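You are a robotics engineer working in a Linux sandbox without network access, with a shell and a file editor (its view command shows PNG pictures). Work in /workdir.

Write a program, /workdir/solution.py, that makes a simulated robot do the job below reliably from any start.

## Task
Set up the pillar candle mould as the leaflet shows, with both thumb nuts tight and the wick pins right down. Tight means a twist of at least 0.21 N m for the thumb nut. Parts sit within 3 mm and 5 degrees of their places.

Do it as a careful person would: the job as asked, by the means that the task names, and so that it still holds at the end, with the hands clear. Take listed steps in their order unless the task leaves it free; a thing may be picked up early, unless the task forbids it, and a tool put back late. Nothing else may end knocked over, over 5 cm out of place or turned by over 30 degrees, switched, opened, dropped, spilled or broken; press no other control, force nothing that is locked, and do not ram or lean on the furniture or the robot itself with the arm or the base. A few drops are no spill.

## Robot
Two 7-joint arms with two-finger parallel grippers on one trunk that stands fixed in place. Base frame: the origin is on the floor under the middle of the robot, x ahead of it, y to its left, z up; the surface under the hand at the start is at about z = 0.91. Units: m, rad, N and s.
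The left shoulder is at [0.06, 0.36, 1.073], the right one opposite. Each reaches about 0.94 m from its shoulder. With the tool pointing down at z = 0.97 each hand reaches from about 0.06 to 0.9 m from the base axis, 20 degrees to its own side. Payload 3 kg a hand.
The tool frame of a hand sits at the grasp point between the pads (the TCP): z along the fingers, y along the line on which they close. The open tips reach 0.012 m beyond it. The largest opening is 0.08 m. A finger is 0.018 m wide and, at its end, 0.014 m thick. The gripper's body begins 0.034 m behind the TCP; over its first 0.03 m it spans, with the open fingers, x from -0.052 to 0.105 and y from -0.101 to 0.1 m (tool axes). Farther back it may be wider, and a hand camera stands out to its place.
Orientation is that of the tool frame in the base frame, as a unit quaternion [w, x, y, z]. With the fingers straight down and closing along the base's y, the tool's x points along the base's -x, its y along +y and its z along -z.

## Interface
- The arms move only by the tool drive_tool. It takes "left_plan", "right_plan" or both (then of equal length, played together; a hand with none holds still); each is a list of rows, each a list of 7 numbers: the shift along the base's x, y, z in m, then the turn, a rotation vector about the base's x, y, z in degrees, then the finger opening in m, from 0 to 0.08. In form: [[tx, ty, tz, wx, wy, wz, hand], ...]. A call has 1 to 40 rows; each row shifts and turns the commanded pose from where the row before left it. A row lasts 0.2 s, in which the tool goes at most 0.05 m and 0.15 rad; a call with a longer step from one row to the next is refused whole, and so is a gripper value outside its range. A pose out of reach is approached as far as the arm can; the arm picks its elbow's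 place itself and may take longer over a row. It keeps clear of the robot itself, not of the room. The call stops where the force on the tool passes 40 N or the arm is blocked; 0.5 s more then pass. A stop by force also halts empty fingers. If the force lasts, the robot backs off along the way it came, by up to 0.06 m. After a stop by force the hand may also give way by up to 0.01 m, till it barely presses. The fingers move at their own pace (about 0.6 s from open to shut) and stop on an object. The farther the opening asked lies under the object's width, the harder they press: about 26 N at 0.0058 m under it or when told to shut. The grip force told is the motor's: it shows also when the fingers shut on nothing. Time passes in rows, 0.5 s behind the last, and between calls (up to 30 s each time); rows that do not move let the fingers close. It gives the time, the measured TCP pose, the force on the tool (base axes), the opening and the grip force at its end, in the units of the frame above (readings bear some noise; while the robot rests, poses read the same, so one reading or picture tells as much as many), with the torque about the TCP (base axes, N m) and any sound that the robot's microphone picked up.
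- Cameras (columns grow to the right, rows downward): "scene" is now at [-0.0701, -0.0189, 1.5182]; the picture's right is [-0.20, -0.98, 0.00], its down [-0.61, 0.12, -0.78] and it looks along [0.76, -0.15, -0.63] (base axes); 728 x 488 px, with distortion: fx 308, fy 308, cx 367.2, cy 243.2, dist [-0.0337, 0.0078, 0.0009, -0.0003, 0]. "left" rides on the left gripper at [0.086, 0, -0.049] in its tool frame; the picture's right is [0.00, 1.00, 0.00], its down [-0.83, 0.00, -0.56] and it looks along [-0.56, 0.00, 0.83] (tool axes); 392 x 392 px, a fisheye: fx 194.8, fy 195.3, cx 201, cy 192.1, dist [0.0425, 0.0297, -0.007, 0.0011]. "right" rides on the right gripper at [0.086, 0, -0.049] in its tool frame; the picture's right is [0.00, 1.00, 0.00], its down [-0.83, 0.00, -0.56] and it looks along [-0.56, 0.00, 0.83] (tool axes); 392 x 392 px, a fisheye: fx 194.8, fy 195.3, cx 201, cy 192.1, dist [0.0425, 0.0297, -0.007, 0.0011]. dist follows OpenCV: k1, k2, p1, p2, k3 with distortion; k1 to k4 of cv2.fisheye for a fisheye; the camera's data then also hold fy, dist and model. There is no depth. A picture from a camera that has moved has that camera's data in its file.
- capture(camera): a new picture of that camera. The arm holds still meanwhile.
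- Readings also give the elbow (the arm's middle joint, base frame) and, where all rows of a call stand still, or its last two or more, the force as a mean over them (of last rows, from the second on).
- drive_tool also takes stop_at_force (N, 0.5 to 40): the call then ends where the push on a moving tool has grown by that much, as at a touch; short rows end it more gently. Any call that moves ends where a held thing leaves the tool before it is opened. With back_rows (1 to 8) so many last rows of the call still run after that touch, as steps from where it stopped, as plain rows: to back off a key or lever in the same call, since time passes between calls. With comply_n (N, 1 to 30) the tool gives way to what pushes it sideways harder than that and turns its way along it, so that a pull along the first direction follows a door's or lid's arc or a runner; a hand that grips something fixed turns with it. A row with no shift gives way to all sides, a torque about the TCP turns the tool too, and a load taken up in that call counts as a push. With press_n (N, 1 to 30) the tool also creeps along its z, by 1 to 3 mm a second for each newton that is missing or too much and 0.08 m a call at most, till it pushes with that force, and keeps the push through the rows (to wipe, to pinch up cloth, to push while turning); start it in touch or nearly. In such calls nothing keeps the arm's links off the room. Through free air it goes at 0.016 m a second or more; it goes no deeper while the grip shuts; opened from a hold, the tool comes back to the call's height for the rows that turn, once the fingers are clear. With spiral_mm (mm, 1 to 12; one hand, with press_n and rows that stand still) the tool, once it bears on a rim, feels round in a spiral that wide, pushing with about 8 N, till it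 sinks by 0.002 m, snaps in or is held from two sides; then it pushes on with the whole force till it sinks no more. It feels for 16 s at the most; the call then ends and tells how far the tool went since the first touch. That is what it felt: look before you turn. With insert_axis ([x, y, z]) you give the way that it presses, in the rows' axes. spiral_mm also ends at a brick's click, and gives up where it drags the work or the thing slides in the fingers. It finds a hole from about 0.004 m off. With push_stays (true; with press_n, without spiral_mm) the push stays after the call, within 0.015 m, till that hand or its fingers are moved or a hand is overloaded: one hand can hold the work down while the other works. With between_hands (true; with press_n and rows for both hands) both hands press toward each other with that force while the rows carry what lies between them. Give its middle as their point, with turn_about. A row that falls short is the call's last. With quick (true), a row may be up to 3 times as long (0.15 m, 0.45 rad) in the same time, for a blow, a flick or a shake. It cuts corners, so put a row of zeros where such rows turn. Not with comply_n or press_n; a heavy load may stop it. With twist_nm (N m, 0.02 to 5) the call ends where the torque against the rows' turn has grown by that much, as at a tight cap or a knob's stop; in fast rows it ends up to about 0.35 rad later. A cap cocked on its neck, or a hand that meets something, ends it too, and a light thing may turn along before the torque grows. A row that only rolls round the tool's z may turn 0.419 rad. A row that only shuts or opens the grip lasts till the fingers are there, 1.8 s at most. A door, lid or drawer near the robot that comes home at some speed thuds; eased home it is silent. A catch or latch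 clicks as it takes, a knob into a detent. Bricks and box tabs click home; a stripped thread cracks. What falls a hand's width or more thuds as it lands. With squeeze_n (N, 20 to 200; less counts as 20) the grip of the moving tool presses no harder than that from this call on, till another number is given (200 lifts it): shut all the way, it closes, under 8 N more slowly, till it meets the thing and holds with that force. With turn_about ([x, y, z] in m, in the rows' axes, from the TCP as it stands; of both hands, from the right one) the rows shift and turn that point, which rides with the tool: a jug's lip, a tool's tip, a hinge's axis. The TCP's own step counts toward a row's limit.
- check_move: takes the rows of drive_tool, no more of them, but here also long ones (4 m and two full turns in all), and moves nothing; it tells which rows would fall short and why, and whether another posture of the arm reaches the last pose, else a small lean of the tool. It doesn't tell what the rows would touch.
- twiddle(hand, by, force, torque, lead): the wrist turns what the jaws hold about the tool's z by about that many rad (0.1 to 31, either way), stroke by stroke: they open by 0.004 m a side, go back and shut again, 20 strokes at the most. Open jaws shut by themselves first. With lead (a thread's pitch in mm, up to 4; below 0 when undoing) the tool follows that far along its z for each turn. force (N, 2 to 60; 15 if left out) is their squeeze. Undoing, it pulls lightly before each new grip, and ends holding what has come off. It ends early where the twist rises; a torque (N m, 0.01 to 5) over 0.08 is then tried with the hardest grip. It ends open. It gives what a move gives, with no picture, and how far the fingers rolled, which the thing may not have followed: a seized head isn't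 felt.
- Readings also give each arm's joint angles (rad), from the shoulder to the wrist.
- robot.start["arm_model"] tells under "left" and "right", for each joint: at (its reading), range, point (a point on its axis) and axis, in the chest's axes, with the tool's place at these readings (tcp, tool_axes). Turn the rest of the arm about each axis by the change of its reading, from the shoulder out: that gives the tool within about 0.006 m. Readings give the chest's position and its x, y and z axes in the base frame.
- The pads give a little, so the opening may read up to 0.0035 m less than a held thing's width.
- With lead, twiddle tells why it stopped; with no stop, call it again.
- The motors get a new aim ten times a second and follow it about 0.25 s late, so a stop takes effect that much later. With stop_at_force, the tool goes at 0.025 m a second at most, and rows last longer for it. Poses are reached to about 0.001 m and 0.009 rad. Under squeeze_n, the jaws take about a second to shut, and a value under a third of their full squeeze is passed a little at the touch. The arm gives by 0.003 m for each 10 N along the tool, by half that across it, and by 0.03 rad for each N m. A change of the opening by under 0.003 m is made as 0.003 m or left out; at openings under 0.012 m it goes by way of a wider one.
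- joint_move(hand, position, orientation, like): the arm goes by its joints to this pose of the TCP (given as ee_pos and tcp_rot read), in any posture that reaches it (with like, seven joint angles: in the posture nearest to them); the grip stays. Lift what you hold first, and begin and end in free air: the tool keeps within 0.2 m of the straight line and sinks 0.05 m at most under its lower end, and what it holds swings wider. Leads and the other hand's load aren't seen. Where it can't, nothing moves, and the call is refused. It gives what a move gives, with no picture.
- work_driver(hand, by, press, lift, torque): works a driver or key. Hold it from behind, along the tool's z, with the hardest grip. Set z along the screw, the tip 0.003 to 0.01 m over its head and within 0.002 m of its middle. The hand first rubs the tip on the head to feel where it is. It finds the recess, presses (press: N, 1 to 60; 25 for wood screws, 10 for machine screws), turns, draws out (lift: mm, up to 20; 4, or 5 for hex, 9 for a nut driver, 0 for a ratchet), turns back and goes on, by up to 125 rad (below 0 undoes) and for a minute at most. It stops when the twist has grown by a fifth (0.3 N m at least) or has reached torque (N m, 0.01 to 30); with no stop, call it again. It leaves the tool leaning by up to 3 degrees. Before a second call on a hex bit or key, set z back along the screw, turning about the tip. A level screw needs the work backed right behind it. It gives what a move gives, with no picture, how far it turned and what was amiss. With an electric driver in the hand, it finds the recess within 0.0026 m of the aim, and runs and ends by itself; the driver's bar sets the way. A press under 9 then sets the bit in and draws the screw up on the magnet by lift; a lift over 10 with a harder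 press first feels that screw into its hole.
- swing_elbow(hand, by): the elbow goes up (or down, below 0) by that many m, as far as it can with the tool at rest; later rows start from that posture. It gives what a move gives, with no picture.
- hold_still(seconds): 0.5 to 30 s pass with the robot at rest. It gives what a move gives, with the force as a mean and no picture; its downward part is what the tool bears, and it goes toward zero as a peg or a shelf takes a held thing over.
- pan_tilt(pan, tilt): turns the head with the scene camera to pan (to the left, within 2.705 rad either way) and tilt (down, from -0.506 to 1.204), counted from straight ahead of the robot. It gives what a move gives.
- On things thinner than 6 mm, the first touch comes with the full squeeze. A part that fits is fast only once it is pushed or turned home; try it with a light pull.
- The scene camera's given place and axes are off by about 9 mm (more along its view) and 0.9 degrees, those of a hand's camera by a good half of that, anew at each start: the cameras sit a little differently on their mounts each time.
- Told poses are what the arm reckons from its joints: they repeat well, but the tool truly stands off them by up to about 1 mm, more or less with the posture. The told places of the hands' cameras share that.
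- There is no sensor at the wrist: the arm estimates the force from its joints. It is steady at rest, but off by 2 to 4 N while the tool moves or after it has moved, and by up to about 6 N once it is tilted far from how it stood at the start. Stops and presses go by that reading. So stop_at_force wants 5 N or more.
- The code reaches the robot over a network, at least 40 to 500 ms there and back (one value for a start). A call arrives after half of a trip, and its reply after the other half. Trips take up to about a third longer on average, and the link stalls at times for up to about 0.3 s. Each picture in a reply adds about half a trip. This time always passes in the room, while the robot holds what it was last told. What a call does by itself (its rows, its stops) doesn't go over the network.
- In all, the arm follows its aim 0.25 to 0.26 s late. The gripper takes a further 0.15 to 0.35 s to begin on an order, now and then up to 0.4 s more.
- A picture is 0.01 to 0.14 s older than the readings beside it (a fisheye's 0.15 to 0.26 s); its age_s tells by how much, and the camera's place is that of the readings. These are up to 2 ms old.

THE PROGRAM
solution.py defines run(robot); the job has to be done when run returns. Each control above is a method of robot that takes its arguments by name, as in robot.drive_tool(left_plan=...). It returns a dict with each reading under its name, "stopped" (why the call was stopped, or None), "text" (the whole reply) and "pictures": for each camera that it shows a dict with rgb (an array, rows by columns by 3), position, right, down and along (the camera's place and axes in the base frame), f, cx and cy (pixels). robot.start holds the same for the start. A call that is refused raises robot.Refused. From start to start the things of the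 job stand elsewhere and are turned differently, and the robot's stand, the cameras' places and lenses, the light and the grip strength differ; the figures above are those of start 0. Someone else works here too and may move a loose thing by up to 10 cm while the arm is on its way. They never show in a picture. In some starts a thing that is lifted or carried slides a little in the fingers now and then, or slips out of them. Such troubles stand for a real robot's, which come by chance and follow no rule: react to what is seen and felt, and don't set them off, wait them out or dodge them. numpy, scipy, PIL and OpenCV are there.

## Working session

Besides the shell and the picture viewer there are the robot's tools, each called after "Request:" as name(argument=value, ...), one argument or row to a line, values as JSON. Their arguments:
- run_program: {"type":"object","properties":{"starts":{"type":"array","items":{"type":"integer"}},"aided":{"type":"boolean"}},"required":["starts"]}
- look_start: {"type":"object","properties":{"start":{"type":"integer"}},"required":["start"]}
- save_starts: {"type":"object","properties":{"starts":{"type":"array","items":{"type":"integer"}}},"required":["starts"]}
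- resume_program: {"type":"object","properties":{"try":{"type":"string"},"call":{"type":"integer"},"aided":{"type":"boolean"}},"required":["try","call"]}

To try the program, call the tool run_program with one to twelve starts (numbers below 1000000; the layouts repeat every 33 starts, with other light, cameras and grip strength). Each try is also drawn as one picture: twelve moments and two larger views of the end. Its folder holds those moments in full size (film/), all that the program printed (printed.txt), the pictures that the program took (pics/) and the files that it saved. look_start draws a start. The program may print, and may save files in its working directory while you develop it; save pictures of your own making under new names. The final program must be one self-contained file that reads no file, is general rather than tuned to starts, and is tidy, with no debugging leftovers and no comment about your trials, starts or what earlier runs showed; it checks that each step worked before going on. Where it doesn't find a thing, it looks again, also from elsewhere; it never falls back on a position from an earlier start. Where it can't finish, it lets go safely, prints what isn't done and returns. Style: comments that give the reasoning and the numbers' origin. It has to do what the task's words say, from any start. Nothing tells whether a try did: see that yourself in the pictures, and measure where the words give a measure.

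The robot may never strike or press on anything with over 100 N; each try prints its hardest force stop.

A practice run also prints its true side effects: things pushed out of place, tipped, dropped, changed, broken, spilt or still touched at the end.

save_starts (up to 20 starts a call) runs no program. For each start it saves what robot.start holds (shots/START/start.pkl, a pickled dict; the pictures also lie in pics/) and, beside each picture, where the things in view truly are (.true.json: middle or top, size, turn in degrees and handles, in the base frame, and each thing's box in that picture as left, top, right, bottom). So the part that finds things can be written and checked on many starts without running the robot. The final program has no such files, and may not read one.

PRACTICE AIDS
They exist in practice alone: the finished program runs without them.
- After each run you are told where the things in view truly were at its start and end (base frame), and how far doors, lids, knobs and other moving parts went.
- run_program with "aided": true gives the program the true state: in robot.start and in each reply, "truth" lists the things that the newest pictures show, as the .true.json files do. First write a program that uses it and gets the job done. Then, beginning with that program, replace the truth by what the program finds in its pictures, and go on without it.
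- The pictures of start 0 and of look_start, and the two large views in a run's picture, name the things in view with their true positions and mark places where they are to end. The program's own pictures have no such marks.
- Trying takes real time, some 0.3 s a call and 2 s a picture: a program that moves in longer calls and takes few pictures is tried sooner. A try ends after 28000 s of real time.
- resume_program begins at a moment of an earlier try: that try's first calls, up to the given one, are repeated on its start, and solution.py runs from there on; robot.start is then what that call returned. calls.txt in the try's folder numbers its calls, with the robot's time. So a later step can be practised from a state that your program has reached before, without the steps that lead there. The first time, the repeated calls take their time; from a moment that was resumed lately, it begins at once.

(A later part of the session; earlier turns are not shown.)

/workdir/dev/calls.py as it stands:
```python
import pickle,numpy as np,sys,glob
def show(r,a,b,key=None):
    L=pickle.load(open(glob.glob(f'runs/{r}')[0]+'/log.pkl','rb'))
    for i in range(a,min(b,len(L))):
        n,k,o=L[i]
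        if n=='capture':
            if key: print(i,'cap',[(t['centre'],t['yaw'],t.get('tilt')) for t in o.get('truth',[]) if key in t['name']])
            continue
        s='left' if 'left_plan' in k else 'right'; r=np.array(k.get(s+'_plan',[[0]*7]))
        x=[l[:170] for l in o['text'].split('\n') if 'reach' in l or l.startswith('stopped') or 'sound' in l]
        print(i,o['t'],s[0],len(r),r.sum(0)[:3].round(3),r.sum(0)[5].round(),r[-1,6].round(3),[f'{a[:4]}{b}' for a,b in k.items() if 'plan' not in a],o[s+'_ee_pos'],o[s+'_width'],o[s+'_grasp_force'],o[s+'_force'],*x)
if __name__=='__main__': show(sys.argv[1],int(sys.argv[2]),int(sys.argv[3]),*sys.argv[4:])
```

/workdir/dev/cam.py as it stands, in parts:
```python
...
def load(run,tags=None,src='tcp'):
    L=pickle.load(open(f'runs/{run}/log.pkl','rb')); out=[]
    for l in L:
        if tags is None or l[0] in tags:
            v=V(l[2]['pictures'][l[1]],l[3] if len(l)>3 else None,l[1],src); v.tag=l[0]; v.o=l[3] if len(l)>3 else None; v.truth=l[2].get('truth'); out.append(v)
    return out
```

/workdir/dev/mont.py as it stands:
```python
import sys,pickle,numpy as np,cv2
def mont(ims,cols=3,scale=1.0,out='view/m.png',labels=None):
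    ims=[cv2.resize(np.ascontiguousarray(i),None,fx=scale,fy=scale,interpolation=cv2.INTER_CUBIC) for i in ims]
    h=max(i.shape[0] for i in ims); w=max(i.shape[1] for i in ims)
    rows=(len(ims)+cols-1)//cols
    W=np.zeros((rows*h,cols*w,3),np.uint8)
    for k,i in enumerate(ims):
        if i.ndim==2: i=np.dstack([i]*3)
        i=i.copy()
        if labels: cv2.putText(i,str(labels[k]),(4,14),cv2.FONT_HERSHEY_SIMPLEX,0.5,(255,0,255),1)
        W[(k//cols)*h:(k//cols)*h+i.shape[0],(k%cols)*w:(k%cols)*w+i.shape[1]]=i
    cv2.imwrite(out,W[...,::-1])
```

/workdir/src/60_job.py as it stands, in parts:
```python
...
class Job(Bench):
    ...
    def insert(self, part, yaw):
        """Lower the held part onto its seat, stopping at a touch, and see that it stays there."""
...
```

```bash
cd /workdir && python3 - <<'E'
import glob,re,pickle,numpy as np,collections
for f in sorted(glob.glob('runs/02[23]_*/log.pkl')):
    L=pickle.load(open(f,'rb'))
    D=collections.defaultdict(list)
    for n,k,o in L:
        if k.get('squeeze_n') and 'right_plan' in k: D[k['squeeze_n']].append((o['right_grasp_force'],o['right_width']))
    print(f[5:16],' | '.join(f"{s}: "+' '.join(f'{g:.0f}@{w*1000:.0f}' for g,w in v[:5]) for s,v in sorted(D.items())))
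E
grep -n "grip\b\|grasp" runs/024*/calls.txt | head -5; ls runs/024*; cat runs/023_start18/notes.txt | sed -n '/nut/,$p' | cut -c1-150 | head -70
```

```text
022_start10 20: 17@43 18@50 17@56 | 30: 29@42 29@48
022_start12 20: 20@43 20@49 21@57 | 30: 28@42
022_start29 20: 21@42
022_start9/ 20: 19@42 18@49 18@49 19@57 19@30 | 30: 33@42 33@48 33@55 33@13 33@13 | 40: 33@20 34@20 | 60: 33@29 33@29 33@29 33@29 33@29
023_start13 20: 18@43 18@50 18@56 19@29 18@29 | 30: 30@41 28@48 29@55 24@13 | 32: 30@29 29@29 29@29 29@29 29@29 | 40: 37@20 37@20 | 45: 37@29 38@29 37@29
023_start14 20: 17@42 17@49 16@57 17@29 18@29 | 30: 26@42 26@48 26@55 | 32: 27@29 26@29 27@29 26@29 26@29 | 40: 44@20 | 45: 44@29
023_start15 20: 20@42 20@50 20@57 21@29 20@29 | 30: 25@41 25@49 26@56 25@56 25@56 | 40: 42@20 42@20
023_start16 20: 19@43 19@50 19@56 20@29 20@29 | 30: 31@42 30@48 30@56 29@13 | 32: 34@29 34@29 | 40: 35@20 34@20
023_start17 20: 18@43 18@50 18@57 18@29 18@29 | 30: 23@42 23@48 23@55 | 40: 23@20 23@20
023_start18 20: 18@42 18@49 18@57 17@30 18@30 | 30: 27@42 26@48 26@55 26@55 26@55 | 32: 26@29 26@29 | 40: 26@20 25@20 | 45: 26@30
023_start19 20: 16@43
023_start20 20: 21@42 21@50 22@56 22@29 21@29 | 30: 21@41 21@49 21@56 20@56 21@56 | 40: 21@20
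023_start21 20: 18@43 18@50 18@57 | 30: 23@42 23@48 23@55 | 40: 23@20 23@20
023_start22 20: 21@42 21@49 21@57 16@29 17@29 | 30: 26@41 25@48 26@56 29@13 29@13 | 32: 26@29 26@29 26@29 26@29 26@29 | 40: 43@20 43@20 | 45: 42@29 43@29
023_start23 20: 18@43 17@50 18@56 18@30 18@29 | 30: 26@42 26@48 26@56 | 40: 26@20 26@20
023_start24 20: 22@43
calls.txt
film
film.png
pics
printed.txt
solution.py
  35.1 #19 identify nut 1.00* 0.90* 0.07 0.00
  35.1 #19 identify narrow tube 0.97* 0.84* 0.77* 0.48 0.42
  35.1 #19 pin 1 [0.0025,0.0003,0.]
  35.1 #19 pin 1 [-0.0036,0.0001,0.]
  35.1 #19 pin 0.9667 [0.0042,0.0001,0.]
  62.7 #27 mounts [0.0038,-0.002,0.0012,-0.0057,0.0016,-0.0012] [0.0088,0.0035,-0.0003,-0.0047,0.0134,0.]
  74.1 #30 sight narrow cone [-0.4058,-0.4181] 1 83
  77.8 #33 sight narrow cone [-0.0646,-0.2014] 1 94
  86.0 #38 grip narrow cone right 0.01 [188.6643,10.,0.] 0.042
  86.0 #39 sight narrow cone [-0.3873,0.1924] 1 59
  86.0 #39 hold [-3.945,0.2853,20.6257] 1 59
  99.8 #44 held narrow cone [-0.1342,-0.0558,0.] 1 58 0.042
  99.8 #44 stack [-0.0387,-0.7837] -0.228 0.86 100
 102.4 #46 held narrow cone [0.0344,0.023,0.] 0.7288 59 0.042
 102.4 #46 stack [0.2396,0.3573] -0.06689 0.8144 97
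 111.9 #52 insert narrow cone [0.,0.] short -0.1998 [0.4528,0.3756]
 115.6 #55 stack [-0.4846,0.181] -0.0873 0.7989 184
 115.6 #55 PLACED narrow cone [-0.1937,-0.3862] 0.7917 48
 126.7 #58 sight medium cone [-0.4044,-0.2432] 1 86
 130.4 #61 sight medium cone [-0.1388,0.0431] 0.9451 91
 138.8 #66 grip medium cone right 0.01 [153.756,10.,0.] 0.0493
 138.8 #67 sight medium cone [-0.3904,-0.0992] 0.9167 60
 138.8 #67 hold [-4.2861,0.426,19.8584] 0.9167 60
 147.7 #71 held medium cone [-0.2751,-0.4809,-0.] 0.8667 60 0.0493
 147.7 #71 stack [0.5974,0.4692] 0.3388 0.8033 184
 150.2 #73 held medium cone [0.3481,-0.8834,-0.] 0.7414 58 0.0493
 150.2 #73 stack [-0.2527,-0.3393] 0.1343 0.7919 149
 159.6 #79 insert medium cone [0.,0.] short -0.09983 [0.2352,0.6212]
 163.1 #82 stack [0.3392,0.6633] -0.1475 0.8496 246
 163.1 #82 PLACED medium cone [0.0051,-0.1998] 0.7692 52
 169.5 #85 sight wide cone [-0.1552,0.0191] 1 84
 173.3 #88 sight wide cone [-0.0665,0.2514] 1 88
 181.4 #93 grip wide cone right 0.01 [79.0653,10.,0.] 0.0569
 181.4 #94 sight wide cone [-0.1294,-0.0355] 1 64
 181.4 #94 hold [-3.0487,0.301,19.7715] 1 64
 189.3 #98 held wide cone [0.1225,0.0107,-0.] 0.9841 63 0.0569
 189.3 #98 stack [0.2982,-0.3801] -0.05901 0.835 99
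 191.8 #100 held wide cone [0.207,0.0748,-0.] 0.8413 63 0.0569
 191.8 #100 stack [-0.2417,0.1641] 0.04088 0.8493 92
 201.3 #106 insert wide cone [0.,0.] short 0.1002 [-0.003,0.2214]
 205.0 #109 stack [-0.0183,-0.0036] 0.06546 0.7902 176
 205.0 #109 PLACED wide cone [0.0886,-0.133] 0.8 55
 205.0 #109 FERRY bar right [0.6334,-0.1436,0.9254,94.9718,10.,0.] 0.007096 to [0.592,-0.048,0.91] 90
 211.1 #112 sight bar [-0.1148,-0.3838] 0.9942 171
 215.2 #115 sight bar [-0.3217,0.2232] 0.9149 141
 222.9 #120 grip bar right 0.007096 [94.9478,10.,0.] 0.0199
 222.9 #121 sight bar [-0.1921,-0.0242] 0.8144 97
 222.9 #121 hold [-2.769,0.1519,15.2511] 0.8144 97
 234.8 #126 stop stopped in row 9 (right hand): the force on the tool changed 
 234.8 #126 set down bar [0.592,-0.048,0.91] -9.987e-05
 238.5 #129 sight bar [-0.19,-0.9259] 0.9943 176
 238.5 #129 FERRY narrow tube left [0.8531,0.0588,0.9814,-197.7938,20.,0.] 0.01 to [0.672,0.048,0.91] -72.01
 251.9 #133 sight narrow tube [-0.2733,-0.7885] 0.7712 118
 256.2 #136 sight narrow tube [0.6244,-0.1843] 0.7075 147
 264.2 #141 grip narrow tube left 0.01 [-197.7938,20.,0.] 0.0415
 264.2 #142 sight narrow tube [0.2038,0.1797] 0.6893 103
 264.2 #142 hold [-24.4778,-0.1036,67.2869] 0.6893 103
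 278.3 #147 stop stopped in row 9 (left hand): the force on the tool changed  
 278.3 #147 set down narrow tube [0.672,0.048,0.91] 0.0002006
 282.2 #150 sight narrow tube [-2.6543,-1.2349] 0.9912 114
 293.4 #154 sight narrow tube [0.3822,-0.0425] 0.92 125
 297.8 #157 sight narrow tube [-0.1561,0.253] 0.6376 149
 305.3 #162 grip narrow tube right 0.01 [86.7249,10.,0.] 0.0415
 305.3 #163 sight narrow tube [-0.0898,-0.0411] 0.7767 103
 305.3 #163 hold [-12.3814,0.3688,70.1141] 0.7767 103
 315.5 #167 held narrow tube [0.4819,-0.0894,-0.] 0.875 104 0.0415
 315.5 #167 stack [-0.3412,-0.3114] -0.2347 0.8046 102
 318.1 #169 held narrow tube [0.6106,0.0223,0.] 0.9423 104 0.0415
 318.1 #169 stack [0.2224,-0.0184] 0.02076 0.7782 98
 326.6 #174 insert narrow tube [0.,0.] short -0.09939 [0.0751,0.083]
```

```bash
cd /workdir && grep -H "MISHAP\|gone\|GIVE" runs/02[23]_*/notes.txt | cut -c6-130; grep -n -A22 "def note_hold" bak/src_023/30_motion.py; cat dev/slides.py
```

```text
022_start10/notes.txt: 120.7 #59 MISHAP the medium cone is not where it was
022_start10/notes.txt: 142.2 #68 gone medium cone 0 156
022_start10/notes.txt: 304.6 #167 MISHAP the hand was stopped on its way up
022_start10/notes.txt: 306.1 #168 MISHAP the hand was stopped on its way up
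022_start10/notes.txt: 307.6 #169 MISHAP the hand was stopped on its way up
022_start10/notes.txt: 309.3 #170 MISHAP the hand was stopped on its way up
022_start10/notes.txt: 310.6 #171 MISHAP the hand was stopped on its way up
022_start10/notes.txt: 311.8 #172 MISHAP the hand was stopped on its way up
022_start10/notes.txt: 313.0 #173 MISHAP the hand was stopped on its way up
022_start10/notes.txt: 313.0 #173 GIVE UP the same step keeps going wrong
022_start12/notes.txt: 219.3 #129 MISHAP the hand was stopped on its way up
022_start12/notes.txt: 220.5 #130 MISHAP the hand was stopped on its way up
022_start12/notes.txt: 221.7 #131 MISHAP the hand was stopped on its way up
022_start12/notes.txt: 222.8 #132 MISHAP the hand was stopped on its way up
022_start12/notes.txt: 224.0 #133 MISHAP the hand was stopped on its way up
022_start12/notes.txt: 225.2 #134 MISHAP the hand was stopped on its way up
022_start12/notes.txt: 226.3 #135 MISHAP the hand was stopped on its way up
022_start12/notes.txt: 226.3 #135 GIVE UP the same step keeps going wrong
022_start29/notes.txt:  85.8 #40 MISHAP the narrow cone slipped out of the fingers
022_start29/notes.txt: 148.2 #75 GIVE UP I cannot find the narrow cone
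022_start9/notes.txt: 137.6 #75 MISHAP the medium cone has slid in the fingers
022_start9/notes.txt: 495.3 #322 MISHAP the bar does not go in
023_start13/notes.txt:1601.5 #1282 MISHAP the fingers met something beside the nut
023_start13/notes.txt:1818.8 #1461 MISHAP the pin is not where it was
023_start13/notes.txt:1842.7 #1472 MISHAP the pin is not where it was
023_start13/notes.txt:1866.5 #1483 MISHAP the pin is not where it was
023_start13/notes.txt:1890.4 #1494 MISHAP the pin is not where it was
023_start13/notes.txt:1914.4 #1505 MISHAP the pin is not where it was
023_start13/notes.txt:1941.8 #1519 MISHAP the pin is not where it was
023_start13/notes.txt:1969.4 #1533 MISHAP the pin is not where it was
023_start13/notes.txt:1986.7 #1542 GIVE UP the same step keeps going wrong
023_start14/notes.txt:1211.5 #897 MISHAP the plate is not where it was
023_start14/notes.txt:1364.5 #1024 MISHAP the plate is not where it was
023_start14/notes.txt:1387.5 #1034 gone plate 0.27 200
023_start14/notes.txt:1438.8 #1060 GIVE UP I cannot find the plate
023_start15/notes.txt: 345.4 #215 MISHAP the wide tube has slid in the fingers
023_start15/notes.txt: 382.4 #240 MISHAP the wide tube has slid in the fingers
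023_start15/notes.txt: 417.9 #263 MISHAP the wide tube has slid in the fingers
023_start15/notes.txt: 453.1 #286 MISHAP the wide tube has slid in the fingers
023_start15/notes.txt: 841.9 #539 MISHAP the plate is not where it was
023_start15/notes.txt: 882.9 #561 MISHAP the plate is not where it was
023_start15/notes.txt: 906.1 #571 gone plate 0.3644 236
023_start15/notes.txt: 955.0 #597 GIVE UP I cannot find the plate
023_start16/notes.txt: 905.1 #523 MISHAP the pin is not where it was
023_start16/notes.txt: 972.5 #559 MISHAP the pin is not where it was
023_start16/notes.txt:1002.5 #573 MISHAP the pin is not where it was
023_start16/notes.txt:1032.8 #587 MISHAP the pin is not where it was
023_start16/notes.txt:1063.2 #601 MISHAP the pin is not where it was
023_start16/notes.txt:1093.4 #615 MISHAP the pin is not where it was
023_start16/notes.txt:1123.8 #629 MISHAP the pin is not where it was
023_start16/notes.txt:1154.1 #643 MISHAP the pin is not where it was
023_start16/notes.txt:1173.3 #652 GIVE UP the same step keeps going wrong
023_start17/notes.txt: 259.9 #129 MISHAP the narrow tube is not where it was
023_start17/notes.txt: 281.4 #138 gone narrow tube 0.03237 278
023_start17/notes.txt: 635.2 #332 MISHAP the hand was stopped on its way up
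023_start17/notes.txt: 648.8 #339 MISHAP the nut is not where it was
023_start17/notes.txt: 670.9 #348 gone nut 0 102
023_start17/notes.txt: 682.7 #353 MISHAP the nut is not where it was
023_start17/notes.txt: 716.4 #367 MISHAP the nut is not where it was
023_start17/notes.txt: 750.2 #381 MISHAP the nut is not where it was
023_start17/notes.txt: 784.0 #395 MISHAP the nut is not where it was
023_start17/notes.txt: 817.6 #409 MISHAP the nut is not where it was
023_start17/notes.txt: 839.8 #418 GIVE UP the same step keeps going wrong
023_start18/notes.txt: 407.5 #220 MISHAP the wide tube has slid in the fingers
023_start18/notes.txt: 446.2 #243 MISHAP the wide tube has slid in the fingers
023_start18/notes.txt: 484.4 #266 MISHAP the wide tube has slid in the fingers
023_start18/notes.txt:1221.1 #763 GIVE UP a nut does not get tight
023_start19/notes.txt: 147.7 #77 MISHAP the hand did not get where it was sent
023_start19/notes.txt: 150.0 #78 GIVE UP the hand did not get where it was sent
023_start20/notes.txt:  64.6 #29 MISHAP the narrow cone is not where it was
023_start20/notes.txt:  84.1 #38 gone narrow cone 0 146
023_start20/notes.txt: 344.7 #207 MISHAP the wide tube has slid in the fingers
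023_start20/notes.txt: 379.2 #230 MISHAP the wide tube has slid in the fingers
023_start20/notes.txt: 742.4 #472 MISHAP the plate is not where it was
023_start20/notes.txt: 765.1 #482 gone plate 0.375 200
023_start20/notes.txt: 815.6 #508 GIVE UP I cannot find the plate
023_start21/notes.txt: 395.0 #238 MISHAP the hand did not get where it was sent
023_start21/notes.txt: 420.1 #248 MISHAP the hand did not get where it was sent
023_start21/notes.txt: 445.4 #258 MISHAP the hand did not get where it was sent
023_start21/notes.txt: 470.5 #268 MISHAP the hand did not get where it was sent
023_start21/notes.txt: 499.0 #281 MISHAP the fingers met something beside the nut
023_start21/notes.txt: 528.1 #294 MISHAP the fingers met something beside the nut
023_start21/notes.txt: 557.2 #307 MISHAP the fingers met something beside the nut
023_start21/notes.txt: 577.9 #316 GIVE UP the same step keeps going wrong
023_start22/notes.txt: 224.7 #136 MISHAP the hand was stopped on its way up
023_start22/notes.txt: 240.7 #143 MISHAP the narrow tube is not where it was
023_start22/notes.txt: 259.0 #152 gone narrow tube 0 296
023_start22/notes.txt: 612.4 #371 MISHAP the nut is not where it was
023_start22/notes.txt: 631.2 #380 gone nut 0 102
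023_start22/notes.txt:1666.8 #1289 MISHAP the pin is not where it was
023_start22/notes.txt:1694.1 #1303 MISHAP the pin is not where it was
023_start22/notes.txt:1721.5 #1317 MISHAP the pin is not where it was
023_start22/notes.txt:1748.8 #1331 MISHAP the pin is not where it was
023_start22/notes.txt:1776.1 #1345 MISHAP the pin is not where it was
023_start22/notes.txt:1879.5 #1410 MISHAP the pin is not where it was
023_start22/notes.txt:1903.0 #1421 MISHAP the pin is not where it was
023_start22/notes.txt:1926.6 #1432 MISHAP the pin is not where it was
023_start22/notes.txt:1950.0 #1443 MISHAP the pin is not where it was
023_start22/notes.txt:1973.5 #1454 MISHAP the pin is not where it was
023_start22/notes.txt:1997.0 #1465 MISHAP the pin is not where it was
023_start22/notes.txt:2020.5 #1476 MISHAP the pin is not where it was
023_start22/notes.txt:2038.0 #1485 GIVE UP the same step keeps going wrong
023_start23/notes.txt: 249.8 #142 MISHAP the wide cone is not where it was
023_start23/notes.txt: 271.1 #151 gone wide cone 0 173
023_start23/notes.txt: 477.3 #288 MISHAP the hand was stopped on its way up
023_start23/notes.txt: 494.5 #295 MISHAP the bar is not where it was
023_start23/notes.txt: 513.2 #304 gone bar 0 448
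023_start23/notes.txt: 932.1 #570 MISHAP the plate is not where it was
023_start23/notes.txt: 954.7 #580 gone plate 0.3024 248
023_start23/notes.txt:1003.8 #606 GIVE UP I cannot find the plate
023_start24/notes.txt:  82.6 #41 MISHAP the narrow cone slipped out of the fingers
023_start24/notes.txt: 145.6 #76 GIVE UP I cannot find the narrow cone
111:    def note_hold(self, part, view):
112-        self.held, self.hold = part, ((part.p - view.tcp) @ view.tool, view.tool.T @ part.R)
113-
114-    def boxes(self):
115-        """The hand with what it holds."""
116-        if not self.held:
117-            return HAND_BODY + finger_boxes(self.opening)
118-        return HAND_BODY + finger_boxes(self.width) + [load_box(self.held.moved(*self.hold), 0, np.eye(3))]
119-
120-    def follow(self, poses, opening=None, degrees=8.4, **options):
121-        """Drive through poses, a row each where that is allowed.  False where the robot stopped or fell short."""
122-        self.opening = self.opening if opening is None else float(opening)
123-        poses = [p for a, b in zip([self.aim] + poses, poses) for p in steps_between(a, b, 0.049, degrees)]
124-        for first in range(0, len(poses), 40):
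125-            chain = [self.aim] + poses[first:first + 40]
126-            rows = [[*(b - a)[:3], *Rotation.from_matrix(tool_axes(b) @ tool_axes(a).T).as_rotvec(degrees=True), self.opening]
127-                    for a, b in zip(chain, chain[1:])]
128-            reply = self.robot.drive_tool(**{f"{self.side}_plan": np.round(rows, 6).tolist()}, **options)
129-            self.read(reply)
130-            if reply["stopped"] or "out of reach" in reply["text"]:
131-                self.aim = self.pose               # the robot, too, takes up again from where it stands
132-                return False
133-            self.aim = chain[-1]
import sys,pickle,glob,numpy as np
from scipy.spatial.transform import Rotation as Rot
rise=[]
for r in sorted(sum((glob.glob(a) for a in sys.argv[1:]),[])):
    L=pickle.load(open(r+'/log.pkl','rb')); out=[]; ref=None
    for l in open(r+'/notes.txt'):
        w=l.split()
        if len(w)<4 or not w[1].startswith('#'): continue
        i=int(w[1][1:])
        if w[2]=='grip': name=' '.join(w[3:5]); side='left' if ' left ' in l else 'right'
        if w[2] in('hold','held'):
            j=max(k for k in range(i) if L[k][0]!='capture'); o=L[j][2]; q=o[side+'_tcp_rot']; R=Rot.from_quat([*q[1:],q[0]]).as_matrix(); p=np.array(o[side+'_ee_pos'])
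            kind=[k for k in('cone','tube','bar','nut','pin') if k in name][0]
            T=[t for t in L[i][2]['truth'] if kind in t['name'] and 'holder' not in t['name']]
            if not T: continue
            t=min(T,key=lambda t:np.linalg.norm(t['centre']-p)); h=(t['centre']-p)@R*1000
            if w[2]=='hold': ref=h
            elif np.linalg.norm(h-ref)>2.6 or t['tilt']>1.5: out.append(f"#{i} {name[:9]} {(h-ref).round(1).tolist()} t{t['tilt']}".replace(', ',','))
        if w[2]=='stroke' and w[3]=='296': rise.append(round((L[i][2]['right_width']-L[i-2][2]['right_width'])*1e4))
    print(r[5:],' | '.join(out[:4]))
print(np.unique(rise,return_counts=True))
```

```bash
cd /workdir && grep -n "pin" runs/023_start16/notes.txt | cut -c1-110 | sed -n 1,22p; grep "sight pin" runs/023_start{13,22}/notes.txt | cut -c20-100 | head -24; sed -n '/def lookouts/,$p' src/40_bench.py | head -5; python3 dev/calls.py 023_start21 278 283 nut | cut -c1-260
```

```text
9:  34.5 #19 pin 1 [0.0026,-0.0002,0.]
10:  34.5 #19 pin 1 [-0.0033,-0.0001,0.]
11:  34.5 #19 pin 1 [0.0045,-0.,0.]
220: 900.9 #520 sight pin [-0.5979,0.1099] 0.6087 92
221: 905.1 #523 sight pin [-0.2979,0.1924] 0.4579 107
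222: 905.1 #523 MISHAP the pin is not where it was
223: 927.7 #534 sight pin [1.3698,-0.9288] 0.6774 93
224: 931.8 #537 sight pin [0.2076,0.5064] 0.5619 105
225: 936.9 #540 grip pin right 0.001877 [191.779,10.,0.] 0.0131
226: 936.9 #541 sight pin [-0.1152,-1.2065] 0.8769 65
228: 945.8 #545 held pin [-0.2434,0.0076,0.] 0.5364 110 0.0131
230: 948.4 #547 held pin [-0.1319,0.0406,0.] 0.4 110 0.013
232: 964.2 #554 insert pin [0.,0.] short -0.399 [-0.4317,-0.0782]
234: 968.3 #557 PLACED pin [-0.3373,-0.4884] 0.9487 39
235: 972.5 #559 sight pin [-0.9301,0.8079] 0.4894 94
236: 972.5 #559 MISHAP the pin is not where it was
237: 998.4 #570 sight pin [-0.9391,0.6023] 0.5217 92
238:1002.5 #573 sight pin [-0.1999,0.2262] 0.4393 107
239:1002.5 #573 MISHAP the pin is not where it was
240:1028.6 #584 sight pin [0.11,0.1696] 0.5652 92
241:1032.8 #587 sight pin [-0.2203,-0.0043] 0.4579 107
242:1032.8 #587 MISHAP the pin is not where it was
tes.txt:1777.7 #1434 sight pin [0.1265,-0.0845] 0.6739 92
tes.txt:1781.3 #1437 sight pin [-0.3119,0.2844] 0.5238 105
tes.txt:1788.2 #1443 sight pin [0.3995,-0.7536] 0.3492 63
tes.txt:1818.8 #1461 sight pin [-0.4357,1.6617] 0.4565 92
tes.txt:1842.7 #1472 sight pin [-0.4821,1.5059] 0.4565 92
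tes.txt:1866.5 #1483 sight pin [-0.2259,1.6047] 0.4505 91
tes.txt:1890.4 #1494 sight pin [0.0302,1.5599] 0.4615 91
tes.txt:1914.4 #1505 sight pin [-0.2809,1.5404] 0.4565 92
tes.txt:1938.2 #1516 sight pin [-0.1693,1.1486] 0.5109 92
tes.txt:1941.8 #1519 sight pin [-0.0724,0.319] 0.4476 105
tes.txt:1965.8 #1530 sight pin [-0.1452,0.2563] 0.5 92
tes.txt:1969.4 #1533 sight pin [-0.13,-0.1553] 0.4476 105
tes.txt:1663.3 #1286 sight pin [-0.4892,0.1112] 0.6667 90
tes.txt:1666.8 #1289 sight pin [-0.6289,-0.0995] 0.4423 104
tes.txt:1690.6 #1300 sight pin [-0.2184,-0.0224] 0.5333 90
tes.txt:1694.1 #1303 sight pin [-0.1985,-0.0043] 0.4231 104
tes.txt:1717.9 #1314 sight pin [0.0085,0.2464] 0.5667 90
tes.txt:1721.5 #1317 sight pin [0.2085,0.0581] 0.4423 104
tes.txt:1745.3 #1328 sight pin [-0.1926,-0.339] 0.6333 90
tes.txt:1748.8 #1331 sight pin [0.1987,0.3347] 0.4808 104
tes.txt:1772.6 #1342 sight pin [0.4947,0.3198] 0.6404 89
tes.txt:1776.1 #1345 sight pin [-0.5692,-0.1598] 0.4135 104
tes.txt:1800.2 #1356 sight pin [-0.3204,-0.1231] 0.6629 89
tes.txt:1803.8 #1359 sight pin [-0.1744,0.0746] 0.5049 103
278 495.6 r 20 [-0.003 -0.003 -0.183] -74.0 0.051 [] [0.6743, -0.4203, 0.962] 0.0508 0.1 [-0.2, -1.4, -0.9]
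279 cap [([0.675, -0.42, 0.917], -110.0, 0), ([0.609, -0.568, 0.917], 176.0, 0)]
280 496.6 r 1 [-0.     0.001  0.   ] 0.0 0.051 [] [0.6744, -0.4201, 0.9621] 0.0508 0.0 [-0.6, -2.0, -0.5]
281 499.0 r 9 [ 0.     0.    -0.033] 0.0 0.051 ['stop8'] [0.6743, -0.4191, 0.9287] 0.0508 0.0 [-0.9, -0.2, -0.1]
282 501.2 r 8 [0.    0.    0.152] 0.0 0.051 [] [0.674, -0.4189, 1.081] 0.0508 0.1 [-0.4, 1.0, 0.1]
```

```bash
cd /workdir && python3 dev/slides.py 'runs/022*' 'runs/023*' | cut -c1-250; grep -h "held" runs/022_start9/notes.txt | sed -n 1,6p; grep -h "held nut" runs/023*/notes.txt | awk '{print $5,$6}' | tr '\n' ' '
```

```text
022_start10 
022_start12 
022_start29 
022_start9 #258 bar right [0.6,0.6,0.3] t4 | #269 bar right [0.6,0.3,0.0] t4 | #298 bar right [0.0,0.8,0.5] t3 | #476 nut right [1.0,-0.0,0.7] t2
023_start13 
023_start14 
023_start15 
023_start16 
023_start17 
023_start18 
023_start19 
023_start20 
023_start21 
023_start22 #403 nut right [-0.3,-0.3,-0.5] t5
023_start23 #42 narrow co [2.7,-0.7,0.6] t0
023_start24 
(array([-288,   -7,   -6,   -5,   -4,   -3,   -2,   -1,    0,    2,    3,
          7]), array([ 1,  2,  1,  3,  1, 14, 14,  2, 95,  1,  1,  1]))
  86.2 #44 held narrow cone [-0.0074,-0.0229,0.] 1 57 0.0422
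  88.6 #46 held narrow cone [-0.4961,0.3122,-0.] 0.7069 58 0.0422
 135.2 #73 held medium cone [-0.7815,-0.266,-0.] 0.8333 60 0.0491
 137.6 #75 held medium cone [2.0462,-0.0267,-0.] 0.6721 61 0.0491
 178.4 #101 held medium cone [-0.6932,-0.1927,0.] 0.8167 60 0.0491
 180.8 #103 held medium cone [0.5353,-0.91,-0.] 0.7667 60 0.0491
[0.036,-0.1315,0.] 1 [0.0814,-0.0534,0.] 1 [-0.0083,-0.0286,-0.] 1 [0.0146,-0.0331,-0.] 0.9714 [-0.018,-0.0285,-0.] 1 [0.0185,-0.054,0.] 0.9706 [-0.1509,0.0282,-0.] 1 [-0.1683,-0.0041,-0.] 0.9706 [-0.0978,0.0078,0.] 1 [-0.0833,0.0243,-0.] 0.9677 [-0.1731,0.0086,-0.] 1 [0.0371,0.3288,-0.] 0.9394 [-0.0732,0.0127,0.] 1 [-0.0641,0.0016,0.] 1 [-0.0825,-0.0633,0.] 1 [0.0284,0.0577,0.] 0.9722 [-0.0437,-0.0485,-0.] 1 [-0.0315,-0.0481,0.] 1 [-0.0499,0.0032,0.] 1 [-0.0144,0.0296,-0.] 1 [-0.0709,0.0126,0.] 1 [0.0138,0.012,0.] 0.9459 [-0.0088,0.1526,0.] 1 [0.074,0.1728,-0.] 1 [-0.058,-0.0036,-0.] 1 [0.1345,0.1576,0.] 0.9459 [-0.083,0.021,0.] 1 [0.1662,0.1119,0.] 0.9697 [-0.0399,0.0154,-0.] 1 [0.138,0.0541,-0.] 0.9412 [0.3706,0.1446,-0.] 0.5 [-0.0985,-0.1543,0.] 1 [-0.104,-0.1322,0.] 1 [-0.0641,-0.0888,-0.] 1 [-0.1653,-0.1815,-0.] 1 [-0.0728,-0.0547,0.] 0.9459 [-0.1376,-0.1111,0.] 0.973 
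```

```bash
cd /workdir && python3 - <<'E'
import sys,pickle,glob; sys.path.insert(0,'dev')
from mont import mont
import numpy as np
ims=[];lab=[]
for r in ('022_start9','023_start16','023_start13','023_start22'):
    L=pickle.load(open(f'runs/{r}/log.pkl','rb'))
    idx=[int(l.split()[1][1:]) for l in open(f'runs/{r}/notes.txt') if 'held pin' in l][:2]
    for i in idx:
        ims.append(L[i][2]['pictures']['right']['rgb'][130:330,120:280]); lab.append(f'{r[9:]} {i}')
mont(ims,4,2.2,labels=lab)
E
```

```text
(no output)
```

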